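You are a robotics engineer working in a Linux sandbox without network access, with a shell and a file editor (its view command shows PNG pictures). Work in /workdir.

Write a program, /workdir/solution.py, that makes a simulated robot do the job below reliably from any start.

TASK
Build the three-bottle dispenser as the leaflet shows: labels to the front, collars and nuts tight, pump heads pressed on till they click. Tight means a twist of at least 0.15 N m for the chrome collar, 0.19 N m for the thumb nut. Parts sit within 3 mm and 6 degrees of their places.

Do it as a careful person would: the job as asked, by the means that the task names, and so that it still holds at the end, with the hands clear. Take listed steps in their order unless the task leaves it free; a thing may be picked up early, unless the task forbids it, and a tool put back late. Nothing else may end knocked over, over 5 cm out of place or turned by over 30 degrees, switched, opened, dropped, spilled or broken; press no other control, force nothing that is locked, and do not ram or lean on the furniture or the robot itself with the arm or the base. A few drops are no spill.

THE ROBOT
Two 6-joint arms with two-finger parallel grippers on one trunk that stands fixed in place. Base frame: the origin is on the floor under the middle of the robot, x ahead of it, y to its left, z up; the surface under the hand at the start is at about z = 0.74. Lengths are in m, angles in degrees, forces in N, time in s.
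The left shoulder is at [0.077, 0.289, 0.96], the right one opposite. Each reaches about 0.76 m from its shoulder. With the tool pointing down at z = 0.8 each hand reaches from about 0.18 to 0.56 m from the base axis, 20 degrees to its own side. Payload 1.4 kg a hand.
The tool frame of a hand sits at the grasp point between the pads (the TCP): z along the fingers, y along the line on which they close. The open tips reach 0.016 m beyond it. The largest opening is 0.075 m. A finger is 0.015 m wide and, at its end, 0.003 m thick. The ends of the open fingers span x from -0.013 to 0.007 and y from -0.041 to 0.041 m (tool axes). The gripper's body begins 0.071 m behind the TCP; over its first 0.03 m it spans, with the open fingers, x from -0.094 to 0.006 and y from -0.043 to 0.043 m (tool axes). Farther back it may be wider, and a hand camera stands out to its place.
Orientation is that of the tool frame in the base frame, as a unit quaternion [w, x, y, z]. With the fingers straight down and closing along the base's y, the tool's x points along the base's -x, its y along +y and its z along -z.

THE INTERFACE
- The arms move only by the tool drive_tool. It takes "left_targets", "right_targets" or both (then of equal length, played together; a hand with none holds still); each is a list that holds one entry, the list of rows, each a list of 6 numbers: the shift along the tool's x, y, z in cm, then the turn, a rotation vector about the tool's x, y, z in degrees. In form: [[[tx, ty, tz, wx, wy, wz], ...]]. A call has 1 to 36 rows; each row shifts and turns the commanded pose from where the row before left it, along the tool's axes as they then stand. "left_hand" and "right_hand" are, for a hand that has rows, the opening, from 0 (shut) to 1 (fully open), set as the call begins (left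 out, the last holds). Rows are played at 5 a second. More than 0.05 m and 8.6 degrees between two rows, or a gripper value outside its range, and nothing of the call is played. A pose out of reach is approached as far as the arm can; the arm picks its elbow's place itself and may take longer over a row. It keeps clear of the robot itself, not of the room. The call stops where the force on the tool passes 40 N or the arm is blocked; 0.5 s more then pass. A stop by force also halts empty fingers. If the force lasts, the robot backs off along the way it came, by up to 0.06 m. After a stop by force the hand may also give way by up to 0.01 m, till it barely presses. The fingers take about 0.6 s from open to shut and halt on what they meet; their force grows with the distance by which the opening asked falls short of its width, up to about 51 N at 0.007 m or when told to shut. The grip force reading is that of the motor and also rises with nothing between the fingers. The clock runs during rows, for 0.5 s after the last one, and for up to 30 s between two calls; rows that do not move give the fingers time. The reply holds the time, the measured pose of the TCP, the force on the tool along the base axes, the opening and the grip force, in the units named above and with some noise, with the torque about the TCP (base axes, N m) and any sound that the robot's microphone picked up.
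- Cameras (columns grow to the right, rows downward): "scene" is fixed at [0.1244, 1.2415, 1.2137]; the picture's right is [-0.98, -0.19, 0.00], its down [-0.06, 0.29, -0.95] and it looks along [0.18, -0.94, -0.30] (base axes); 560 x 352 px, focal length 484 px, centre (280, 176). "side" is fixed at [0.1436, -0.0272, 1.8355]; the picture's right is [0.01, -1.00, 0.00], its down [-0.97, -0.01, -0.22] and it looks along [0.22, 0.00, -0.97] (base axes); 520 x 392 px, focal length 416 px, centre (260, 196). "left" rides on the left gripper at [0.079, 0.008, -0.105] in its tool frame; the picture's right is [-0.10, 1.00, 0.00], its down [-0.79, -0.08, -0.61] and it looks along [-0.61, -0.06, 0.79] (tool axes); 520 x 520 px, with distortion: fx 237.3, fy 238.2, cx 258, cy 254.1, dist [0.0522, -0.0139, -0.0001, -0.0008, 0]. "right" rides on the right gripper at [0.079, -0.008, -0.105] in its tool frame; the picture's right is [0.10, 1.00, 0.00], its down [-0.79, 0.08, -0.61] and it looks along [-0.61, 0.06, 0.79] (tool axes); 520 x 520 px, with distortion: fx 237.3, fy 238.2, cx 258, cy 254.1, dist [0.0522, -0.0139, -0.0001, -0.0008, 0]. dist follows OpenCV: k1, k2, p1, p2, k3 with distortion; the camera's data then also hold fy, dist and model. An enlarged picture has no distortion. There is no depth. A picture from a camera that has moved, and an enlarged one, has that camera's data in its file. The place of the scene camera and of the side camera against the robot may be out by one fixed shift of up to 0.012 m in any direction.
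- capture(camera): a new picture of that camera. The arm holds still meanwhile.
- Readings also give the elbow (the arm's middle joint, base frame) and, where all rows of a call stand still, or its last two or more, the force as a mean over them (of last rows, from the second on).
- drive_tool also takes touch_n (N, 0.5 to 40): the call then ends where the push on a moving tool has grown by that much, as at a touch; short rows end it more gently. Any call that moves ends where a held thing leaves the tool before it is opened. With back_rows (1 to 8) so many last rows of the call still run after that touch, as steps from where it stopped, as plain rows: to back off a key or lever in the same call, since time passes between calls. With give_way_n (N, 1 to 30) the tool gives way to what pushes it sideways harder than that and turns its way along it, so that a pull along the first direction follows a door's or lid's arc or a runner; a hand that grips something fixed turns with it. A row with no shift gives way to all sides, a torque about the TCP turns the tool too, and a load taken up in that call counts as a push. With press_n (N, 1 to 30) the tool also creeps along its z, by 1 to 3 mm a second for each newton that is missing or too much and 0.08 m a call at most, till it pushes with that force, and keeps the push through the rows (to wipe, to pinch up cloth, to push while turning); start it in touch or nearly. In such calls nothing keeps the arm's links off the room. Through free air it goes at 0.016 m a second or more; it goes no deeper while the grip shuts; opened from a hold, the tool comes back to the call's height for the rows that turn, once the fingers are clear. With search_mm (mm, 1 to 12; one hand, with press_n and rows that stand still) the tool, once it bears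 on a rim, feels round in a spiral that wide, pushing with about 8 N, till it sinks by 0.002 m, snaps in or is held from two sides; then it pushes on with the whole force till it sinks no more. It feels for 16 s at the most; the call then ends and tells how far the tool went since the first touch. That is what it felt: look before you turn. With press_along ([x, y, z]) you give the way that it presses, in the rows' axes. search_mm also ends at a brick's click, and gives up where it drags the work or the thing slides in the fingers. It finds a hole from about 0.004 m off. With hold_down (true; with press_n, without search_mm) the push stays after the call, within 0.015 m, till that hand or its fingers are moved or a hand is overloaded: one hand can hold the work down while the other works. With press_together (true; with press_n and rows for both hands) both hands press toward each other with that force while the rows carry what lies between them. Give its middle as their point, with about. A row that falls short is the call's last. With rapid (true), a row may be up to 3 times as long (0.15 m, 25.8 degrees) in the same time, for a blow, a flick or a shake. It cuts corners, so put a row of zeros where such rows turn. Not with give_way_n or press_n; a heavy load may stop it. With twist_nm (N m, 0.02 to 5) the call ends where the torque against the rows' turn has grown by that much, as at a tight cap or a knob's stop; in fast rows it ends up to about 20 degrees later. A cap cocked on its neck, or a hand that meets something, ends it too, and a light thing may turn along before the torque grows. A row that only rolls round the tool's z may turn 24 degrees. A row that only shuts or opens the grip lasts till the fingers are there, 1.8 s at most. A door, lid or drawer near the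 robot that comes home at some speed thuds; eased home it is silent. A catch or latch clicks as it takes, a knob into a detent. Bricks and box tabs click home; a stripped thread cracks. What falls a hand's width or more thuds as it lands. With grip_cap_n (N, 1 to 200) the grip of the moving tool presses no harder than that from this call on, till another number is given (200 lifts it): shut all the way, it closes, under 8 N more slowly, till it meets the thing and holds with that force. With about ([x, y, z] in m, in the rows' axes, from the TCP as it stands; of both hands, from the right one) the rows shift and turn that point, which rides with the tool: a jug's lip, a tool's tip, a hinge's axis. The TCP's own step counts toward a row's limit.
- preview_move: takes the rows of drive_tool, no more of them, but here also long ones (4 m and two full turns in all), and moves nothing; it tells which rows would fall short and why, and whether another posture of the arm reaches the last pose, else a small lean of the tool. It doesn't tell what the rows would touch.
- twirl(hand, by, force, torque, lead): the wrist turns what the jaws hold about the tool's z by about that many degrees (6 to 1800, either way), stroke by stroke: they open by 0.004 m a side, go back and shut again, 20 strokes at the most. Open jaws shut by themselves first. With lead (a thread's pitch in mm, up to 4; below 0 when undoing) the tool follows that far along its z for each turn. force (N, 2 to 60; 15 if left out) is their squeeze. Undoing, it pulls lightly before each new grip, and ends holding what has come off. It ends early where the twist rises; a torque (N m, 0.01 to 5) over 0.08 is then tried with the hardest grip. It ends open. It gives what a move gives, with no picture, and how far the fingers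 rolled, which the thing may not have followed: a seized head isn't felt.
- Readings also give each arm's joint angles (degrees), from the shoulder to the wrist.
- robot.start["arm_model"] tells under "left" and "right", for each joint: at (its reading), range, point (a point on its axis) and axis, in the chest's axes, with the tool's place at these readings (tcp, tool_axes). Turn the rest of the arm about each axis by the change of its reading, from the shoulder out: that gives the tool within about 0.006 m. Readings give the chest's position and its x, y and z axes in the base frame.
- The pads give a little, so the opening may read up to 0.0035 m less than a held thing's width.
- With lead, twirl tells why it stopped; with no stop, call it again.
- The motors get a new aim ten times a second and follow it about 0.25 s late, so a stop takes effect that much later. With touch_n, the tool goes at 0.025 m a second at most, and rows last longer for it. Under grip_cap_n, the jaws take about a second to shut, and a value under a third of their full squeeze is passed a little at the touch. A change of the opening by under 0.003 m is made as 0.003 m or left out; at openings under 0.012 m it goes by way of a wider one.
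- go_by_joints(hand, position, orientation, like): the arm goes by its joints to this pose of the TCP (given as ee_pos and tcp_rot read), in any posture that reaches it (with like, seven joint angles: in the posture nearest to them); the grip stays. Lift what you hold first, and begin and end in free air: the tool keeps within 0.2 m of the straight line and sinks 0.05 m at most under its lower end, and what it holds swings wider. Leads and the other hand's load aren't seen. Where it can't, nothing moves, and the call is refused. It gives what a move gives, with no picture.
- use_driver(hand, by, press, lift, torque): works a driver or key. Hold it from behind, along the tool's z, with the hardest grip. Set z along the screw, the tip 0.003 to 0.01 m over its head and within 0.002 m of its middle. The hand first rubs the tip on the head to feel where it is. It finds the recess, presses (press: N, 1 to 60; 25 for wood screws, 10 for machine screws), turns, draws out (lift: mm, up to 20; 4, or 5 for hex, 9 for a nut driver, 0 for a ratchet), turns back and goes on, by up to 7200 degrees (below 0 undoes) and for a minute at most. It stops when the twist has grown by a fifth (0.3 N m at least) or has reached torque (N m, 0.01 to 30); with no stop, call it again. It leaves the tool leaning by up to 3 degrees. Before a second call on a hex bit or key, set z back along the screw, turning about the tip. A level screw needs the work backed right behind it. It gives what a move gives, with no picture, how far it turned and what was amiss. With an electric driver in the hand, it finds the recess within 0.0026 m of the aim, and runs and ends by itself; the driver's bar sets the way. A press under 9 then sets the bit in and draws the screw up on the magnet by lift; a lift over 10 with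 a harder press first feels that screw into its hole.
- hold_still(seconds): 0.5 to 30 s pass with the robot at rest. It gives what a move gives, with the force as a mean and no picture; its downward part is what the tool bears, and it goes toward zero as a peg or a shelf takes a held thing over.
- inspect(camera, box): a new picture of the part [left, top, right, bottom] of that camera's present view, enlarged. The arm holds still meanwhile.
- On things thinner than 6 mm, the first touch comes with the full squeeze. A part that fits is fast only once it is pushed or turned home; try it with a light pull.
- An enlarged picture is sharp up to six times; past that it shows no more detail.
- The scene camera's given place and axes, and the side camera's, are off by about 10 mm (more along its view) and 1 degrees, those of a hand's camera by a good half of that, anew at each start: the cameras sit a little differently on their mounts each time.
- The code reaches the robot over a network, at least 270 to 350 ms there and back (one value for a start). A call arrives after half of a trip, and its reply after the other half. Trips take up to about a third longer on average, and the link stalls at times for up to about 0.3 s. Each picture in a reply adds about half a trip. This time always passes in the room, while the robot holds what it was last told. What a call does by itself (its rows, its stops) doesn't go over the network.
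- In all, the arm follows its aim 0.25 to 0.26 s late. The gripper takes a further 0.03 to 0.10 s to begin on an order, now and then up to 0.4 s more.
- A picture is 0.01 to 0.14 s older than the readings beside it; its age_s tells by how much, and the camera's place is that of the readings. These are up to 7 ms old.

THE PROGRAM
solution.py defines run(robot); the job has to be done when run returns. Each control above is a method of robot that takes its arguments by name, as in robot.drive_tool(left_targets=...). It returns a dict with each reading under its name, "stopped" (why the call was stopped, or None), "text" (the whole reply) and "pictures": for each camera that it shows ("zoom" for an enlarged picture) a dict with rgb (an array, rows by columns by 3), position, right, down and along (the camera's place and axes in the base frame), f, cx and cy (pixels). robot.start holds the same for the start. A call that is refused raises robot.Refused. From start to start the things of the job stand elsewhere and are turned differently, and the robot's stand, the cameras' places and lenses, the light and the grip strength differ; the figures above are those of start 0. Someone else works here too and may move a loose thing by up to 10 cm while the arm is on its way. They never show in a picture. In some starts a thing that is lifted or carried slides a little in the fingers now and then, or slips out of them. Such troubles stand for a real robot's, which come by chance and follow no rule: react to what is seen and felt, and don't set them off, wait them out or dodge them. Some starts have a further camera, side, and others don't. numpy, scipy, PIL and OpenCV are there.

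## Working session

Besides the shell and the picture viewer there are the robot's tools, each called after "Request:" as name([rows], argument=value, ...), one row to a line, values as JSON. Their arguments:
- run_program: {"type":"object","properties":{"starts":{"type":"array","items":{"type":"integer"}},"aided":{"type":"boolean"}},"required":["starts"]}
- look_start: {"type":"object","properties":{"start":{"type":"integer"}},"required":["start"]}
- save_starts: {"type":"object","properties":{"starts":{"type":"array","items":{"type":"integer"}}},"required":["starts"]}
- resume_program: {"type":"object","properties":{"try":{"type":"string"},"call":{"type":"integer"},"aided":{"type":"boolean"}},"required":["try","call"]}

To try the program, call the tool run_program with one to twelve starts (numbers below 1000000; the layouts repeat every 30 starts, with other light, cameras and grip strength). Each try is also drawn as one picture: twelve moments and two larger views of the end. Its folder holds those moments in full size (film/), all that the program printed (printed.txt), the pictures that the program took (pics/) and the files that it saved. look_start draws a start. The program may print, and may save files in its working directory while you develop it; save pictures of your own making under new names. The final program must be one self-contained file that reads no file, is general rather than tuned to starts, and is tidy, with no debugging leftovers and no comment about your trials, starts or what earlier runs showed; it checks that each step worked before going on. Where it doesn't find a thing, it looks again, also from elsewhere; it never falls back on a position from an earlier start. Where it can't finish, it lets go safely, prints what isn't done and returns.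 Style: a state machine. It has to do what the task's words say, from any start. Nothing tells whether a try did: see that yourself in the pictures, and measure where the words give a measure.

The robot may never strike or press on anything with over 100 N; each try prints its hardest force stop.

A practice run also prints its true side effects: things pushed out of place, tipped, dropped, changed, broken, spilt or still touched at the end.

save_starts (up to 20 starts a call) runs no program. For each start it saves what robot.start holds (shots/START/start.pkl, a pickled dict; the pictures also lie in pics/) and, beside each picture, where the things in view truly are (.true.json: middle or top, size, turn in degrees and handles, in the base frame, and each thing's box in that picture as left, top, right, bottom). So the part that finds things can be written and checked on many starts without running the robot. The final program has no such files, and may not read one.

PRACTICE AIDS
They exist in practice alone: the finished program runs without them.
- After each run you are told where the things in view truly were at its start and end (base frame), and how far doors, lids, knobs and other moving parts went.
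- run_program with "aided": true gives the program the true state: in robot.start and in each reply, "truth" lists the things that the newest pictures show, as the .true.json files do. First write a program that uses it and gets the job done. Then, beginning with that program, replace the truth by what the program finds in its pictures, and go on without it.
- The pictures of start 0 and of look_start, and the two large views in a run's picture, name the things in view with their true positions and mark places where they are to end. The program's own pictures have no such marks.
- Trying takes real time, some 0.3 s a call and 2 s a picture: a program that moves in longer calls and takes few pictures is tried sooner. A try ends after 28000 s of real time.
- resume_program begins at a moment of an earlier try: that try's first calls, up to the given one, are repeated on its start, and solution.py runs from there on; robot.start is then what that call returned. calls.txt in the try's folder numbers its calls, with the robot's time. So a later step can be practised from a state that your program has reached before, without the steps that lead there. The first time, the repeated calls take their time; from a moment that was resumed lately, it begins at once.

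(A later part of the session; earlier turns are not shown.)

```bash
cd /workdir && cat src/80_job.py
```

```text
# ------------------------------------------------------------------------- state machine

TIGHT = 0.4             # N m, well over what collars and nuts need and well under what they bear
MOST_TROUBLES = 25
MOST_TRIES = 10         # at any one job


class Job:
    """One part that is to go to one place along the stand."""

    def __init__(self, kind, along, colour=None):
        self.kind, self.along, self.colour = kind, along * MM, colour
        self.thing = None               # is set once the job is done
        self.tries = self.shifts = 0

    def takes(self, thing):
        return thing.kind is self.kind and thing.colour == self.colour

    def __str__(self):
        return '%s at %d mm' % (self.kind.name, round(self.along / MM))


def leaflet(colours):
    """The jobs in their order, for pockets with tags of these colours."""
    steps = ((PUMP, POCKETS), (COLLAR, POCKETS), (PLATE, [0]), (NUT, POSTS), (HEAD, POCKETS))
    return ([Job(BOTTLE, along, colour) for along, colour in zip(POCKETS, colours)]
            + [Job(kind, along) for kind, places in steps for along in places])


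class Builder(Bench):
    """Each state is a method that does one step, checks it and returns the next state's name.
    A step that goes wrong raises Trouble, which leads to recover."""

    def __init__(self, robot):
        super().__init__(robot)
        self.robot, self.state, self.troubles = robot, 'find_stand', 0
        self.jobs, self.job, self.plan, self.winding = leaflet(HUES), None, None, None
        self.calibrated = []            # the arms that are
        self.lost = None                # where the part that went missing was last known to be

    def advance(self):
        try:
            self.state = getattr(self, self.state)()
        except (Trouble, ValueError, self.robot.Refused) as trouble:
            print('%s: %s' % (self.state, trouble))
            self.troubles += 1
            if self.state in ('give_up', 'finish'):
                self.state = 'finish' if self.state == 'give_up' else None
            else:
                self.state = 'recover' if self.troubles < MOST_TROUBLES else 'give_up'

    def open_jobs(self):
        return [job for job in self.jobs if not job.thing]

    def missing(self):
        """The kinds of which too few loose parts are known."""
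        jobs = self.open_jobs()
        return {job.kind for job in jobs if sum(map(job.takes, self.loose))
                < sum(other.kind is job.kind and other.colour == job.colour for other in jobs)}

    def seat(self, job):
        return self.stand.pose @ pose((0, job.along, job.kind.seat))

    def forget(self, thing):
        """Has the next search look for this part anew."""
        self.loose.remove(thing)
        self.lost = pose(thing.middle())

    def aim(self, height):
        """The tool's pose that holds the part at this height over its goal."""
        return lifted(self.plan.goal, height) @ inverse(self.held)

    # Getting to know the table

    def find_stand(self):
        """Finds the stand with the camera of an arm that is not calibrated yet."""
        self.use(next(arm for arm in self.arms if arm not in self.calibrated))
        fit, colours = self.look_for_stand()
        if self.stand is None:
            self.stand = Thing(STAND, upright((*fit.pose[:2, 3], TABLE), yaw_of(fit.pose)))
            self.easel = Thing(EASEL, self.stand.pose)
            self.furniture += [self.stand, self.easel]
            self.jobs = leaflet(colours)
        centre = pose(self.stand.pose[:3, 3])
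        trial = self.arm.calibration.moved_to(self.arm.joints)
        trial.learn(trial.slopes(centre[:3, 3]),
                    twist_of(inverse(centre) @ fit.pose @ inverse(self.stand.pose) @ centre),
                    np.diag(np.repeat([2 * MM, 0.5 * DEG], 3) ** -2))
        self.arm.calibration = trial
        return 'calibrate'

    def calibrate(self):
        """Sights the stand from many postures, and the fingertips against it."""
        arm, views, sightings = self.arm, [], 0
        window = arm.window(carry(arm.tool, FINGERTIP + [(0, -0.05, 0), (0, 0.05, 0)]))
        for seed in range(3):
            for _ in self.tour(carry(self.stand.pose, UP * 0.03), 7, seed=seed):
                sightings += self.sight_stand()
                views.append(arm.look(window=window))
            if sightings >= 6 and arm.calibration.learn_fingertips(views, arm.opening):
                self.calibrated.append(arm)
                return 'find_stand' if len(self.calibrated) < len(self.arms) else 'survey'
        raise Trouble('the %s arm could not be calibrated' % arm.side)

    def tiles(self, xs, width):
        """Points of the table, so far behind the stand and up to this far to either side."""
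        return [carry(self.stand.pose, (x, y, 0))
                for y in np.arange(-width, width + 0.1, 0.2) for x in xs]

    def survey(self):
        """Looks over the whole table, tile by tile."""
        left, right = (carry(arm.calibration.seat(arm.calibration.values), SHOULDERS[arm.side])
                       for arm in self.arms)
        self.deck.pose = (upright((left + right) / 2, np.arctan2(*(left - right)[1::-1]) - np.pi / 2)
                          @ pose(-(SHOULDERS['left'] + SHOULDERS['right']) / 2))
        for centre in self.tiles((-0.11, 0.08), 0.4):
            self.use(self.arms[int(centre[1] < 0)])
            for _ in self.tour(centre, 1, reach=0.32, pitch=20):
                self.look_over(centre)
        return 'search'

    def scans(self, rounds):
        """Scans of the table for as long as parts are missing. Each round has its middle, its
        radius and a number of looks."""
        for centre, radius, count in rounds:
            if self.missing():
                self.use(self.arms[int(centre[1] < 0)])
                for _ in self.tour(centre, count, 0.18 + 0.8 * radius, pitch=30, seed=self.troubles):
                    yield self.scan(centre, radius)
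                    if not self.missing():
                        break

    def sweep(self, rounds, patience):
        """Examines what stands out in the scans, and then so many of the vaguer hunches."""
        hunches, examined = [], []

        def follow_up(stray):
            if stray.kind in self.missing() and len(stray.near(examined)) < 2:
                examined.append(stray)
                self.examine(stray)

        for scan in self.scans(rounds):
            for kind in self.missing():
                for stray in self.suspects(scan, kind):
                    hunches.append(stray)
                    if self.stands_out([scan.view], stray, 0.46, 0.08):
                        follow_up(stray)
                    if kind not in self.missing():
                        break
        ranked = sorted(hunches, key=lambda stray: -sum(other.merit for other in stray.near(hunches)))
        fresh = (stray for stray in ranked if not stray.near(examined))
        for stray in itertools.islice(fresh, patience):
            follow_up(stray)

    def search(self):
        """Looks for parts that are missing: near where one was lost, then anywhere."""
        first = np.r_[(self.stand.pose if self.lost is None else self.lost)[:2, 3], TABLE]
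        tiles = self.tiles((-0.13, 0.02, 0.17), 0.5)
        tiles.sort(key=lambda tile: np.linalg.norm(tile - first))
        self.sweep([(first, 0.09, 2), (first, 0.17, 3)], 3)
        self.sweep([(tile, 0.15, 2) for tile in tiles], 15)
        self.lost = None
        if self.unseen in self.furniture:
            self.furniture.remove(self.unseen)
            self.furniture += [Thing(RACK if thing.kind is PUMP else CRADLE,
                                     pose(thing.pose[:3, 3], self.stand.pose[:3, :3]))
                               for thing in self.loose if thing.kind.foot]
        return 'choose'

    def choose(self):
        """Takes up the next job, and plans which hand is to bring which part, and how."""
        self.plan = None
        self.place_easel()
        if not self.open_jobs():
            return 'finish'
        job = self.job = self.open_jobs()[0]
        seat, choice = self.seat(job), list(filter(job.takes, self.loose))
        if not choice or job.tries >= MOST_TRIES:
            return 'give_up'
        choice = ([thing for thing in choice if distance(thing.pose, seat) < 0.02]
                  or [thing for thing in choice if fallen(thing.pose)]
                  or [thing for thing in choice if thing.merit == EXAMINED] or choice)
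        thing, off = choice[0], carry(inverse(seat), choice[0].pose[:3, 3])
        if fallen(thing.pose):
            plans = [plan for arm in self.arms
                     for plan in plans_to_right(arm, thing, seat, self.stand, self.things())]
        elif not thing.label_known:
            return 'read_label'
        elif job.kind.slack and np.hypot(*off[:2]) < 3 * MM and off[2] < job.kind.slack + 2 * MM:
            plans = plans_in_place(self.arms, thing, seat, self.things(thing))
        else:
            plans = plans_to_seat(self.arms, choice, seat, self.stand, self.things())
        job.tries += 1
        detours = []
        if all(plan.cost > min(SHIFT * (1 + job.shifts), HOPELESS) for plan in plans):
            detours += plans_to_shift(self.arms, thing, self.stand, self.things())
            detours += plans_to_drag(self.arms, thing, self.things())
        plans = [plan for plan in plans + detours if plan.cost < HOPELESS]
        if not plans:
            self.forget(thing)
            raise Trouble('there is no way to bring the %s' % job)
        plan = self.plan = min(plans, key=lambda plan: plan.cost)
        job.shifts += plan in detours
        return 'preview' if plan.seated and (job.kind is PLATE or job.tries > 2) else 'approach'

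    def read_label(self):
        """Looks at a bottle's sides until the label is seen, or three bare ones."""
        bottle = next(filter(self.job.takes, self.loose))
        self.use(self.arms[int(bottle.pose[1, 3] < 0)])
        bodies, votes, tried = self.bodies(bottle), np.zeros(4), np.zeros(4)
        tools = lookouts(self.arm, carry(bottle.pose, UP * 0.05), self.things(), 0.24, 45)

        def prospect(tool):
            eye = carry(tool, EYE)
            return sum(np.clip(facing(face, eye) - 0.35, 0, 0.25) / (1 + tries) ** 2
                       * (1 - hidden(eye, carry(face, LABEL[::7]), bodies).mean())
                       for face, vote, tries in zip(faces(bottle.pose), votes, tried) if not vote)

        while tools and tried.sum() < 12:
            tools.sort(key=prospect)
            self.travel(tools.pop(), FULL_OPENING)
            view = self.arm.look(bottle.corners())
            shown = [facing(face, view.pose[:3, 3]) for face in faces(bottle.pose)]
            tried += np.array(shown) >= min(max(shown), 0.35)
            bottle.pose = faces(bottle.pose)[np.argmin(shown)]      # is fitted without its label
            if not self.measure(view, bottle, 3, 3, 3):
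                break
            bottle.pose = faces(bottle.pose)[-np.argmin(shown)]
            votes += [label_shows(view, face, bottle.colour, bodies) for face in faces(bottle.pose)]
            if np.sum(votes > 0) == 1 or np.sum(votes < 0) == 3:
                bottle.pose, bottle.label_known = faces(bottle.pose)[votes.argmax()], True
                return 'choose'
        self.forget(bottle)
        raise Trouble('the label of the %s bottle was not found' % bottle.colour)

    # Fetching a part

    def preview(self):
        """Sights the stand from where the hand is going to be, as the part may hide it there."""
        plan = self.plan
        self.use(plan.arm)
        self.travel(lifted(plan.goal, plan.drop + HOVER) @ inverse(plan.thing.pose) @ plan.grasp(),
                    plan.hold.opening)
        plan.sighted = self.sight_stand()
        return 'approach'

    def approach(self):
        thing = self.plan.thing
        self.use(self.plan.arm)
        self.travel(lifted(self.plan.grasp(), HOVER), self.plan.hold.opening)
        leeway = max(3, self.arm.calibration.overreach(self.arm.joints) / 2 / MM)
        if not self.measure(self.arm.look(thing.corners()), thing, leeway, 3, 4):
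            raise Trouble('the %s is not where it was' % thing.kind.name)
        return 'drag' if self.plan.hold is FINGERTIPS else 'grip'

    def drag(self):
        plan, arm = self.plan, self.arm
        arm.arrive(lifted(plan.grasp(), 4 * MM), HOVER)
        arm.press(2, 2)
        arm.press(2, 0.4, arm.line(arm.tool, plan.goal @ inverse(plan.origin) @ arm.tool, 3 * MM))
        arm.move(lifted(arm.tool, 0.04))
        self.plan = None
        self.forget(plan.thing)
        return 'search'

    def grip(self):
        plan, thing, arm = self.plan, self.plan.thing, self.arm
        arm.arrive(plan.grasp(), HOVER + RISE)
        self.measure(arm.look(thing.corners()), thing, 1.5, 1, 2, thing.kind is PLATE)
        if np.linalg.norm(arm.tool[:3, 3] - plan.grasp()[:3, 3]) > 1.5 * MM:
            arm.arrive(plan.grasp(), HOVER)
        if flat_on_table(thing.kind, thing.pose):
            arm.press(1, 1)
        arm.grip(0)
        if not arm.holds(plan.hold.width):
            raise Trouble('the fingers missed the %s' % thing.kind.name)
        held = inverse(arm.tool) @ thing.pose
        self.held = pose((0, -carry(held, plan.hold.spot)[1], 0)) @ held
        self.load, self.width, plan.origin = thing, plan.hold.width, thing.pose
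        return 'insert' if plan.in_place else 'lift'

    def lift(self):
        self.arm.move(lifted(self.arm.tool, clearance(self.load.kind, self.plan.origin)), stride=0.008)
        self.check_load()
        return 'bring'

    def bring(self):
        self.travel(self.aim(self.plan.drop + 0.006))
        return 'align'

    def align(self):
        """Lines the part up over its goal, and over the part that it goes onto."""
        plan, load, job = self.plan, self.load, self.job
        below = next((other for other in self.jobs if plan.seated and other.along == job.along
                      and other.kind is {PUMP: BOTTLE, COLLAR: PUMP, HEAD: PUMP}.get(job.kind)), None)
        for _ in range(4):
            if plan.seated and load.kind is not PLATE:
                plan.sighted |= self.sight_stand()
            view = self.check_load(plan.goal[:3, 3] + UP * (plan.drop - 0.021))
            if below:
                below.thing.pose = self.seat(below)
                leeway = (1, 0.3, 1) if plan.sighted else (3, 2, 1)
                plan.sighted |= self.measure(view, below.thing, *leeway)
                plan.goal = pose((*(below.thing.pose - plan.goal)[:2, 3], 0)) @ plan.goal
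            if plan.seated and not plan.sighted:
                raise Trouble('the stand is not where it was')
            turn = rotation_vector(inverse(plan.goal) @ load.pose)
            loose = 1 if plan.seated else 4
            if distance(plan.goal, load.pose) < loose * 0.8 * MM and np.abs(turn).max() < loose * DEG:
                break
            self.arm.nudge(self.aim(load.pose[2, 3] - plan.goal[2, 3] - 1 * MM))
        return 'insert'

    # Fitting it

    def insert(self):
        """Lowers the part until it rests. If it catches on the way, the hand feels for the hole,
        and if that fails too, takes the part up a little to line it up anew."""
        arm, plan, load = self.arm, self.plan, self.load
        rest, felt = plan.goal[2, 3] + plan.slack, False
        self.follow_load()
        for _ in range(5):
            before = load.pose[2, 3]
            arm.press(4, 2 + max(before - rest, 0) / 0.014)
            self.check_load()
            stalled = load.pose[2, 3] > before - 1 * MM
            if load.pose[2, 3] < rest + (8 if stalled and not plan.slack else 1.8) * MM:
                return 'release' if not plan.slack else 'click' if load.kind is HEAD else 'unhand'
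            if stalled:
                if felt:
                    break
                felt = True
                arm.press(8, 1, search_mm=3)
                self.follow_load()
        plan.catches += 1
        if plan.catches % 3 == 0:
            raise Trouble('the %s does not go down' % load.kind.name)
        arm.press(1, 1)
        arm.move(lifted(arm.tool, 0.012), stride=0.004)
        return 'align'

    def unhand(self):
        """From here on the part is on its thread, and the hand only turns it."""
        self.load, self.winding = None, Winding(self.plan, self.things(self.plan.thing))
        return 'screw'

    def check_grip(self):
        if not self.arm.holds(self.width):
            raise Trouble('the fingers came off the %s' % self.job.kind.name)

    def screw(self):
        """One stroke, which ends early when the twist rises."""
        arm, winding = self.arm, self.winding
        path = [arm.aim] * 4 + winding.swing(winding.last, -1.5 * MM * UP)
        stopped = arm.follow(path, 0, rest=0, grip_cap_n=32, twist_nm=TIGHT / 2)
        self.check_grip()
        winding.stiff = stopped or arm.torque[2] > TIGHT / 2
        return 'swing_back'

    def swing_back(self):
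        """Opens the fingers, turns them back, and sees how far down the part is."""
        arm, plan, thing, winding = self.arm, self.plan, self.plan.thing, self.winding
        winding.strokes -= 1
        if winding.strokes < 0:
            raise Trouble('the %s does not get tight' % thing.kind.name)
        path = [arm.aim] * 2 + winding.swing(winding.first, winding.lag)
        arm.follow(path, self.width + 0.012, rest=1)
        thing.pose = lifted(plan.goal, thing.pose[2, 3] - plan.goal[2, 3])
        self.measure(arm.look(thing.corners()), thing, 2, 2)
        winding.centre_fingers()
        down = thing.pose[2, 3] < plan.goal[2, 3] + 0.4 * MM
        return 'tighten' if winding.stiff or down else 'screw'

    def tighten(self):
        """Turns on by small steps with the hardest grip, reading the twist at rest after each."""
        arm, winding = self.arm, self.winding
        friction = abs(arm.torque[2])
        arm.grip(0)
        self.check_grip()
        for azimuth in np.arange(winding.first, winding.last, -5 * DEG)[1:20]:
            arm.follow(winding.swing(azimuth)[-1:])
            self.check_grip()
            if arm.torque[2] - friction > TIGHT:
                return 'release'
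        winding.stiff = arm.torque[2] - friction > TIGHT / 3
        return 'swing_back'

    def click(self):
        """Presses a head harder and harder until it snaps on."""
        arm, plan = self.arm, self.plan
        miss = wrap(yaw_of(self.load.pose) - yaw_of(plan.goal))
        if abs(miss) > 2 * DEG:
            arm.move(about(self.load.pose[:3, 3], -UP * miss) @ arm.tool)
        for force in (20, 25, 30, 30):
            arm.press(force, 2.5)
            if 'snap' in arm.heard:
                break
        arm.press(1, 2)
        return 'release'

    def release(self):
        plan = self.plan
        self.let_go(self.width)
        if plan.seated or not fallen(plan.origin):
            return 'verify'
        self.plan = None
        self.forget(plan.thing)
        return 'search'

    def verify(self):
        """Looks whether the part sits where it should, if need be from other sides."""
        plan, thing = self.plan, self.plan.thing
        for _ in itertools.chain([None], self.tour(thing.corners().mean(0), 2, reach=0.22)):
            thing.pose = plan.goal
            sighted = not plan.seated or self.sight_stand()
            view = self.arm.look(thing.corners())
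            if not self.measure(view, thing, 1.5, 2, 2, 0.5):
                continue
            if not plan.seated:
                return 'choose'
            miss = twist_of(inverse(self.seat(self.job)) @ thing.pose)
            bare = thing.kind is BOTTLE and label_shows(
                view, thing.pose, thing.colour, self.bodies(thing)) < 0
            if (sighted and not bare and np.hypot(*miss[:2]) < 2.8 * MM and abs(miss[2]) < 1.7 * MM
                    and abs(miss[5]) * thing.kind.keyed < 4 * DEG):
                self.loose.remove(thing)
                self.built.append(thing)
                self.job.thing, thing.pose = thing, self.seat(self.job)
                return 'choose'
        raise Trouble('the %s does not sit right' % thing.kind.name)

    # When something went wrong

    def recover(self):
        """With the part still in hand, tries again or puts it back. Else looks for it anew."""
        arm, plan = self.arm, self.plan
        arm.aim = arm.joints
        if self.holding() and not plan.in_place and plan.setbacks < 3:
            plan.setbacks += 1
            self.follow_load()
            sunk = max(plan.goal[2, 3] + plan.drop - self.load.pose[2, 3], 0)
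            arm.move(lifted(arm.tool, sunk + 0.01))
            self.check_load()
            if plan.setbacks > 1:
                plan.goal, plan.seated = plan.origin, False
            return 'bring'
        self.follow_load()
        tool = plan and plan.grasp()
        self.let_go(plan.hold.width if plan else FULL_OPENING)
        if plan:
            arm.troubled.append(tool)
            self.plan = None
            self.forget(plan.thing)
        if len(self.calibrated) < len(self.arms):
            return 'find_stand'
        return 'check_stand' if self.job else 'survey'

    def check_stand(self):
        """Follows the stand if it was moved, and looks whether the part is on its seat."""
        job, seat = self.job, self.seat(self.job)
        self.use(min(self.arms, key=lambda arm: distance(seat, pose(SHOULDERS[arm.side]))))
        for _ in self.tour(carry(seat, UP * 0.01), 3, reach=0.25):
            if self.sight_stand():
                break
        else:
            found = self.look_for_stand()[0].pose
            move = upright((*found[:2, 3], TABLE), yaw_of(found)) @ inverse(self.stand.pose)
            for thing in [self.stand, *self.built]:
                thing.pose = move @ thing.pose
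            return 'search'
        if self.lost is not None and distance(self.lost, seat) < 0.05:
            thing = part(job.kind, lifted(seat, job.kind.slack), job.colour)
            if self.measure(self.arm.look(thing.corners()), thing, 2, 5, 5, 2):
                thing.merit = EXAMINED
                self.loose.append(thing)
        return 'search'

    def give_up(self):
        """Sets down what the hand may hold, where it is."""
        if self.load:
            self.follow_load()
            self.arm.press(3, 2 + (self.load.pose[2, 3] - TABLE) / 0.012)
            self.let_go(self.width)
        return 'finish'

    def finish(self):
        print('Not done: ' + ', '.join(map(str, self.open_jobs())) if self.open_jobs()
              else 'The dispenser is built.')
        for arm in sorted(self.arms, key=lambda arm: arm is not self.arm):
            self.park(arm)
        return None


def run(robot):
    builder = Builder(robot)
    while builder.state:
        builder.advance()
```

```bash
cd /workdir && awk '/== choose @157/{p=1} p{print; n++} n>70{exit}' runs/042_start25/dev.log | cut -c1-260; sed -n 158,180p runs/042_start25/calls.txt | cut -c1-260
```

```text
== choose @157 363s real338 bottle -62
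== approach @157 363s real359 pump 62 right pitch/roll [36.  0.] az0 STOPOVER cost21.6
 #158 388s l n28 [ 180.7  355.4 -154.4] open=1 F [1.  0.3 0.4] T [0.01, 0.01, 0.02] w74.7 f0   
 #159 395s r n26 [-221.5  290.3  194.2] open=0.2 F [-0.2  0.   0.7] T [-0.02, 0.0, 0.01] w15.4 f0   
  v160 pump q0.97 n142 sh0.62 d [ 0.8 -0.5 -2.3  0.   0.   0. ] at [ 127.8 -351.9    3.3] tilt0.0 yaw0.0 vs truth [-7.8 14.9 -2.7] yaw 0 (tilt 0)
== grip @160 395s real375 pump 62
 #161 398s r n11 [16.2  3.3 20. ]  F [-0.2 -0.4  0.4] T [-0.01, 0.03, 0.01] w15.4 f0   
  v162 pump q0.96 n134 sh0.59 d [0.1 0.4 0.1 0.  0.  0. ] at [ 127.9 -351.4    3.5] tilt0.0 yaw0.0 vs truth [-7.7 15.3 -2.5] yaw 0 (tilt 0)
 #163 401s r n5 [0. 0. 0.] grip=200 open=0 F [-0.1 -0.3  1. ] T [0.01, 0.04, 0.01] w6.4 f52   
== lift @163 401s real379 pump 62
 #164 405s r n12 [-47.7  -1.8 -64.1]  F [-0.1 -0.1 -1. ] T [0.01, -0.01, 0.01] w6.4 f52   
  v165 pump q0.98 n186 sh0.79 d [ 0.1  0.3 -0.2 -0.4 -0.1  0.3] at [ 131.2 -353.9   77.7] tilt0.5 yaw0.2 vs truth [-6.3 12.9 -0.3] yaw 0 (tilt 0)
== bring @165 405s real384 pump 62
 #166 412s r n30 [ 74.4 354.6 -65.5]  F [ 0.4 -0.2  0.9] T [-0.02, 0.0, 0.04] w6.4 f52   
== align @166 412s real392 pump 62
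  v167 pump q0.97 n184 sh0.79 d [ 0.2  0.1 -0.2  0.   0.1 -0.1] at [-147.2  -73.8   82.8] tilt0.2 yaw60.8 vs truth [-9.7 17.   0.8] yaw 0 (tilt 0)
== insert @167 412s real393 pump 62
 #168 421s r n36 [0. 0. 0.] press=4 F [ 0.  -0.2  0.7] T [-0.02, 0.02, -0.03] w6.3 f52   
 #169 423s r n3 [0. 0. 0.] press=4 F [-1.1 -1.   4.2] T [-0.13, 0.13, 0.01] w6.3 f52   
  v170 pump q0.94 n180 sh0.80 d [-0.1 -0.1 -0.  -1.2  0.7 -0. ] at [-143.7  -71.3   -0.6] tilt0.4 yaw60.7 vs truth [-10.2  15.6  -0.6] yaw 0 (tilt 1)
== release @170 423s real404 pump 62
 #171 426s r n2 [0. 0. 0.] grip=200 open=0.24 F [-0.1 -0.4 -0. ] T [-0.01, -0.02, -0.01] w18.3 f0   
 #172 428s r n7 [-26.4  -1.1 -31.8]  F [ 0.2 -0.2 -1.1] T [0.0, -0.01, 0.02] w18.3 f0  {'heard': 'thud'} 
== verify @172 428s real409 pump 62
  v173 pump q0.03 n7 sh1.00 d [ 0.7 -0.8 -0.6  0.2  0.3  0. ] at [-149.3  -75.8   -1.1] tilt0.4 yaw60.8 
 #174 432s r n12 [-6.5 15.7  6. ] open=1 F [-0.1  0.   0.7] T [-0.03, 0.0, 0.04] w75.0 f0   
  v175 pump q0.13 n29 sh1.00 d [ 0.4  0.3 -1.8  0.2  0.1  0. ] at [-149.6  -74.7   -2.3] tilt0.2 yaw60.8 
 #176 439s r n23 [ 74.8 -22.5 -51.8] open=1 F [-0.1 -0.1  0.8] T [-0.01, -0.03, 0.0] w75.0 f0   
  v177 pump q0.15 n36 sh1.00 d [ 0.3  0.3  0.1 -0.2  0.   0. ] at [-149.6  -74.7   -0.4] tilt0.2 yaw60.8 
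!! verify: the pump does not sit right
== recover @177 439s real420 pump 62
 #178 441s r n2 [0. 0. 0.] grip=200 open=0.24 F [ 0.4 -0.   0.5] T [0.0, 0.01, -0.01] w17.5 f0   
 #179 444s r n6 [-23.5  -4.  -30.5]  F [ 0.3  0.1 -0.7] T [0.01, -0.02, 0.02] w17.5 f0   
== check_stand @179 444s real423 pump 62
 #180 452s r n36 [ 249.5  -87.1 -180.5] open=1 F [-0.3 -0.6  0.4] T [0.01, 0.01, 0.03] w74.8 f0   
 #181 453s r n1 [0. 0. 0.] open=1 F [-0.4 -0.2  0.6] T [0.01, -0.02, 0.0] w74.8 f0   
 #182 458s l n20 [-112.  -241.8   84.6] open=1 F [-0.3  0.   0.4] T [0.01, 0.05, 0.03] w74.7 f0   
  v183 STAND q0.72 n297 sh0.88 d [-0.9  0.1 -0.3  0.   0.1 -0.1] at [-0.9  0.1 -0.3] tilt0.1 yaw0.7 
== search @183 458s real436 pump 62
 #184 464s l n18 [  42.  -242.6   91.7] open=1 F [-0.2  0.2  0.5] T [0.04, 0.03, 0.01] w74.7 f0   
  v185 found [('pump', '', 26, [464.0, 99.0], 77), ('pump', '', 21, [438.0, 115.0], 101)]
  v185 pump q0.51 n107 sh0.88 d [ 0.1 -0.1 -0.2  0.4  0.   0.3] at [-45.5 -17.    9.5] tilt77.3 yaw-104.8 
  v185 found [('pump', '', 29, [290.0, 111.0], 78), ('pump', '', 27, [286.0, 58.0], 108), ('pump', '', 25, [287.0, 4.0], 104), ('pump', '', 13, [422.0, 80.0], 108), ('pump', '', 25, [287.0, 97.0], 84), ('pump', '', 24, [462.0, 25.0], 86), ('pump', '', 16, [257
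  v185 pump q0.48 n60 sh0.90 d [ 0.1 -0.  -0.1 -0.   0.  -0. ] at [-87.6 -35.6  91. ] tilt108.4 yaw-27.0 
 #186 479s l n24 [-53.4 -33.9  23.6] open=1 F [-0.1 -0.2  0.9] T [0.02, -0.02, -0.02] w74.7 f0   
  v187 found [('pump', '', 11, [445.0, 67.0], 0), ('pump', '', 14, [459.0, 24.0], 0), ('pump', '', 11, [470.0, 36.0], 0), ('pump', '', 12, [459.0, 40.0], 0), ('pump', '', 10, [432.0, 6.0], 0), ('pump', '', 30, [304.0, 41.0], 87), ('pump', '', 30, [305.0, 84.0]
  v187 pump q0.56 n103 sh1.00 d [ 0.   0.1 -0.1  0.1  0.  -0. ] at [-205.2  -29.9   -0.8] tilt76.0 yaw94.9 
  v187 pump q0.52 n125 sh1.00 d [ 0.6  0.6 -0.2  0.   0.   0. ] at [-51.7 -91.4   4.3] tilt0.0 yaw0.0 
  v187 pump q0.50 n120 sh1.00 d [ 0.   0.2 -0.   0.   0.   0. ] at [-65.5 -48.8   9. ] tilt0.0 yaw0.0 
  v187 pump q0.42 n100 sh1.00 d [-0.9  0.2 -0.4  0.   0.   0. ] at [ -80.3 -109.8    3.7] tilt0.0 yaw0.0 
  v187 found [('pump', '', 11, [445.0, 67.0], 0), ('pump', '', 14, [459.0, 24.0], 0), ('pump', '', 11, [470.0, 36.0], 0), ('pump', '', 12, [459.0, 40.0], 0), ('pump', '', 10, [432.0, 6.0], 0), ('pump', '', 20, [302.0, 35.0], 79), ('pump', '', 24, [303.0, 23.0]
  v187 pump q0.63 n82 sh0.92 d [-0. -0.  0. -0.  0.  0.] at [ -88.5 -146.    73. ] tilt90.0 yaw29.3 
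  v187 pump q0.53 n70 sh1.00 d [ 0.1  0.2  0.5 -1.1  1.5 -0. ] at [-104.8 -128.5   81.1] tilt93.6 yaw34.4 
  v187 pump q0.50 n120 sh1.00 d [ 0.   0.2 -0.   0.   0.   0. ] at [-65.5 -48.8   9. ] tilt0.0 yaw0.0 
 #188 496s l n25 [ 63.   57.5 -66.4] open=1 F [ 0.5 -0.7  0.5] T [-0.02, -0.01, 0.0] w74.7 f0   
  v189 found [('pump', '', 44, [309.0, 39.0], 80), ('pump', '', 36, [306.0, 34.0], 90), ('pump', '', 20, [223.0, -78.0], 106), ('pump', '', 31, [305.0, -98.0], 97), ('pump', '', 19, [306.0, -109.0], 118), ('pump', '', 32, [305.0, -75.0], 101)]
  v189 pump q0.61 n128 sh1.00 d [ 0.1 -0.4 -0.6 -0.1  0.  -0. ] at [-201.3  -75.5   -4. ] tilt80.1 yaw-95.8 
  v189 pump q0.52 n77 sh1.00 d [ 0.1  0.8 -1.2  1.8 -0.   0.4] at [-289.3 -190.4   30.7] tilt107.9 yaw-84.9 
  v189 found [('pump', '', 24, [302.0, 79.0], 81), ('pump', '', 28, [226.0, -108.0], 74), ('pump', '', 10, [300.0, -68.0], 111), ('pump', '', 30, [222.0, -197.0], 102), ('pump', '', 22, [225.0, -111.0], 88), ('pump', '', 24, [299.0, 82.0], 81), ('pump', '', 21
  v189 pump q0.50 n46 sh0.64 d [-1.3 -0.1 -0.4  0.2  0.7 -1.9] at [-211.4 -181.8   51.5] tilt111.4 yaw-108.0 
 #190 514s l n22 [  5.2 -90.3 -31.9] open=1 F [-0.6  0.3  0.4] T [0.03, 0.0, 0.01] w74.7 f0   
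  v191 found [('pump', '', 28, [547.0, -18.0], 78), ('pump', '', 17, [286.0, 192.0], 105)]
  v191 pump q0.55 n98 sh0.89 d [-0.6  0.5 -1.  -0.   2.   0.9] at [  34.3 -134.    -0. ] tilt75.7 yaw-169.8 
  v191 pump q0.50 n72 sh1.00 d [ 0.   0.2 -0.1  0.   0.   0. ] at [-222.3   78.4   30.3] tilt104.7 yaw86.4 
  v191 found [('pump', '', 14, [451.0, -46.0], 94), ('pump', '', 37, [432.0, 83.0], 73), ('pump', '', 34, [435.0, 68.0], 78), ('pump', '', 53, [394.0, 15.0], 100), ('pump', '', 37, [413.0, 5.0], 76), ('pump', '', 19, [415.0, 55.0], 103), ('pump', '', 19, [409.
  v191 pump q0.75 n90 sh0.86 d [-0.2 -0.1  0.1 -0.   0.1 -0.1] at [ -29.7 -121.6  103.1] tilt88.1 yaw11.0 
  v191 pump q0.58 n69 sh0.84 d [ 1.1 -2.1  1.9  0.1 -0.4 -0.9] at [ -17.5 -118.5  104.5] tilt87.6 yaw10.3 
  v191 pump q0.61 n72 sh0.89 d [ 0.6 -2.6 -0.4 -0.7  2.7  5.8] at [ -23.2 -118.1  104.9] tilt90.8 yaw16.9 
  v191 pump q0.49 n70 sh1.00 d [ 0.3 -0.4  0.8  0.  -1.1  5.2] at [ -32.6 -115.3  102.8] tilt86.9 yaw16.2 
  v191 pump q0.47 n65 sh0.95 d [ 0.7 -1.9  0.7  0.3 -2.3  3. ] at [ -39.2 -121.3  101.7] tilt85.7 yaw14.0 
  v191 pump q0.63 n88 sh0.97 d [-0.2  1.9  1.   0.3 -1.6 -0.6] at [ -40.8 -123.6  102.6] tilt86.4 yaw10.6 
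158 388.3 s drive_tool
159 394.6 s drive_tool
160 395.1 s inspect
161 398.4 s drive_tool
162 398.9 s inspect
163 401.3 s drive_tool
164 404.7 s drive_tool
165 405.1 s inspect
166 412.4 s drive_tool
167 412.8 s inspect
168 421.2 s drive_tool
169 422.7 s drive_tool
170 423.1 s inspect
171 425.7 s drive_tool
172 428.0 s drive_tool
173 428.4 s inspect
174 432.5 s drive_tool
175 432.9 s inspect
176 438.9 s drive_tool
177 439.3 s inspect
178 441.4 s drive_tool
179 443.5 s drive_tool
180 451.9 s drive_tool
```

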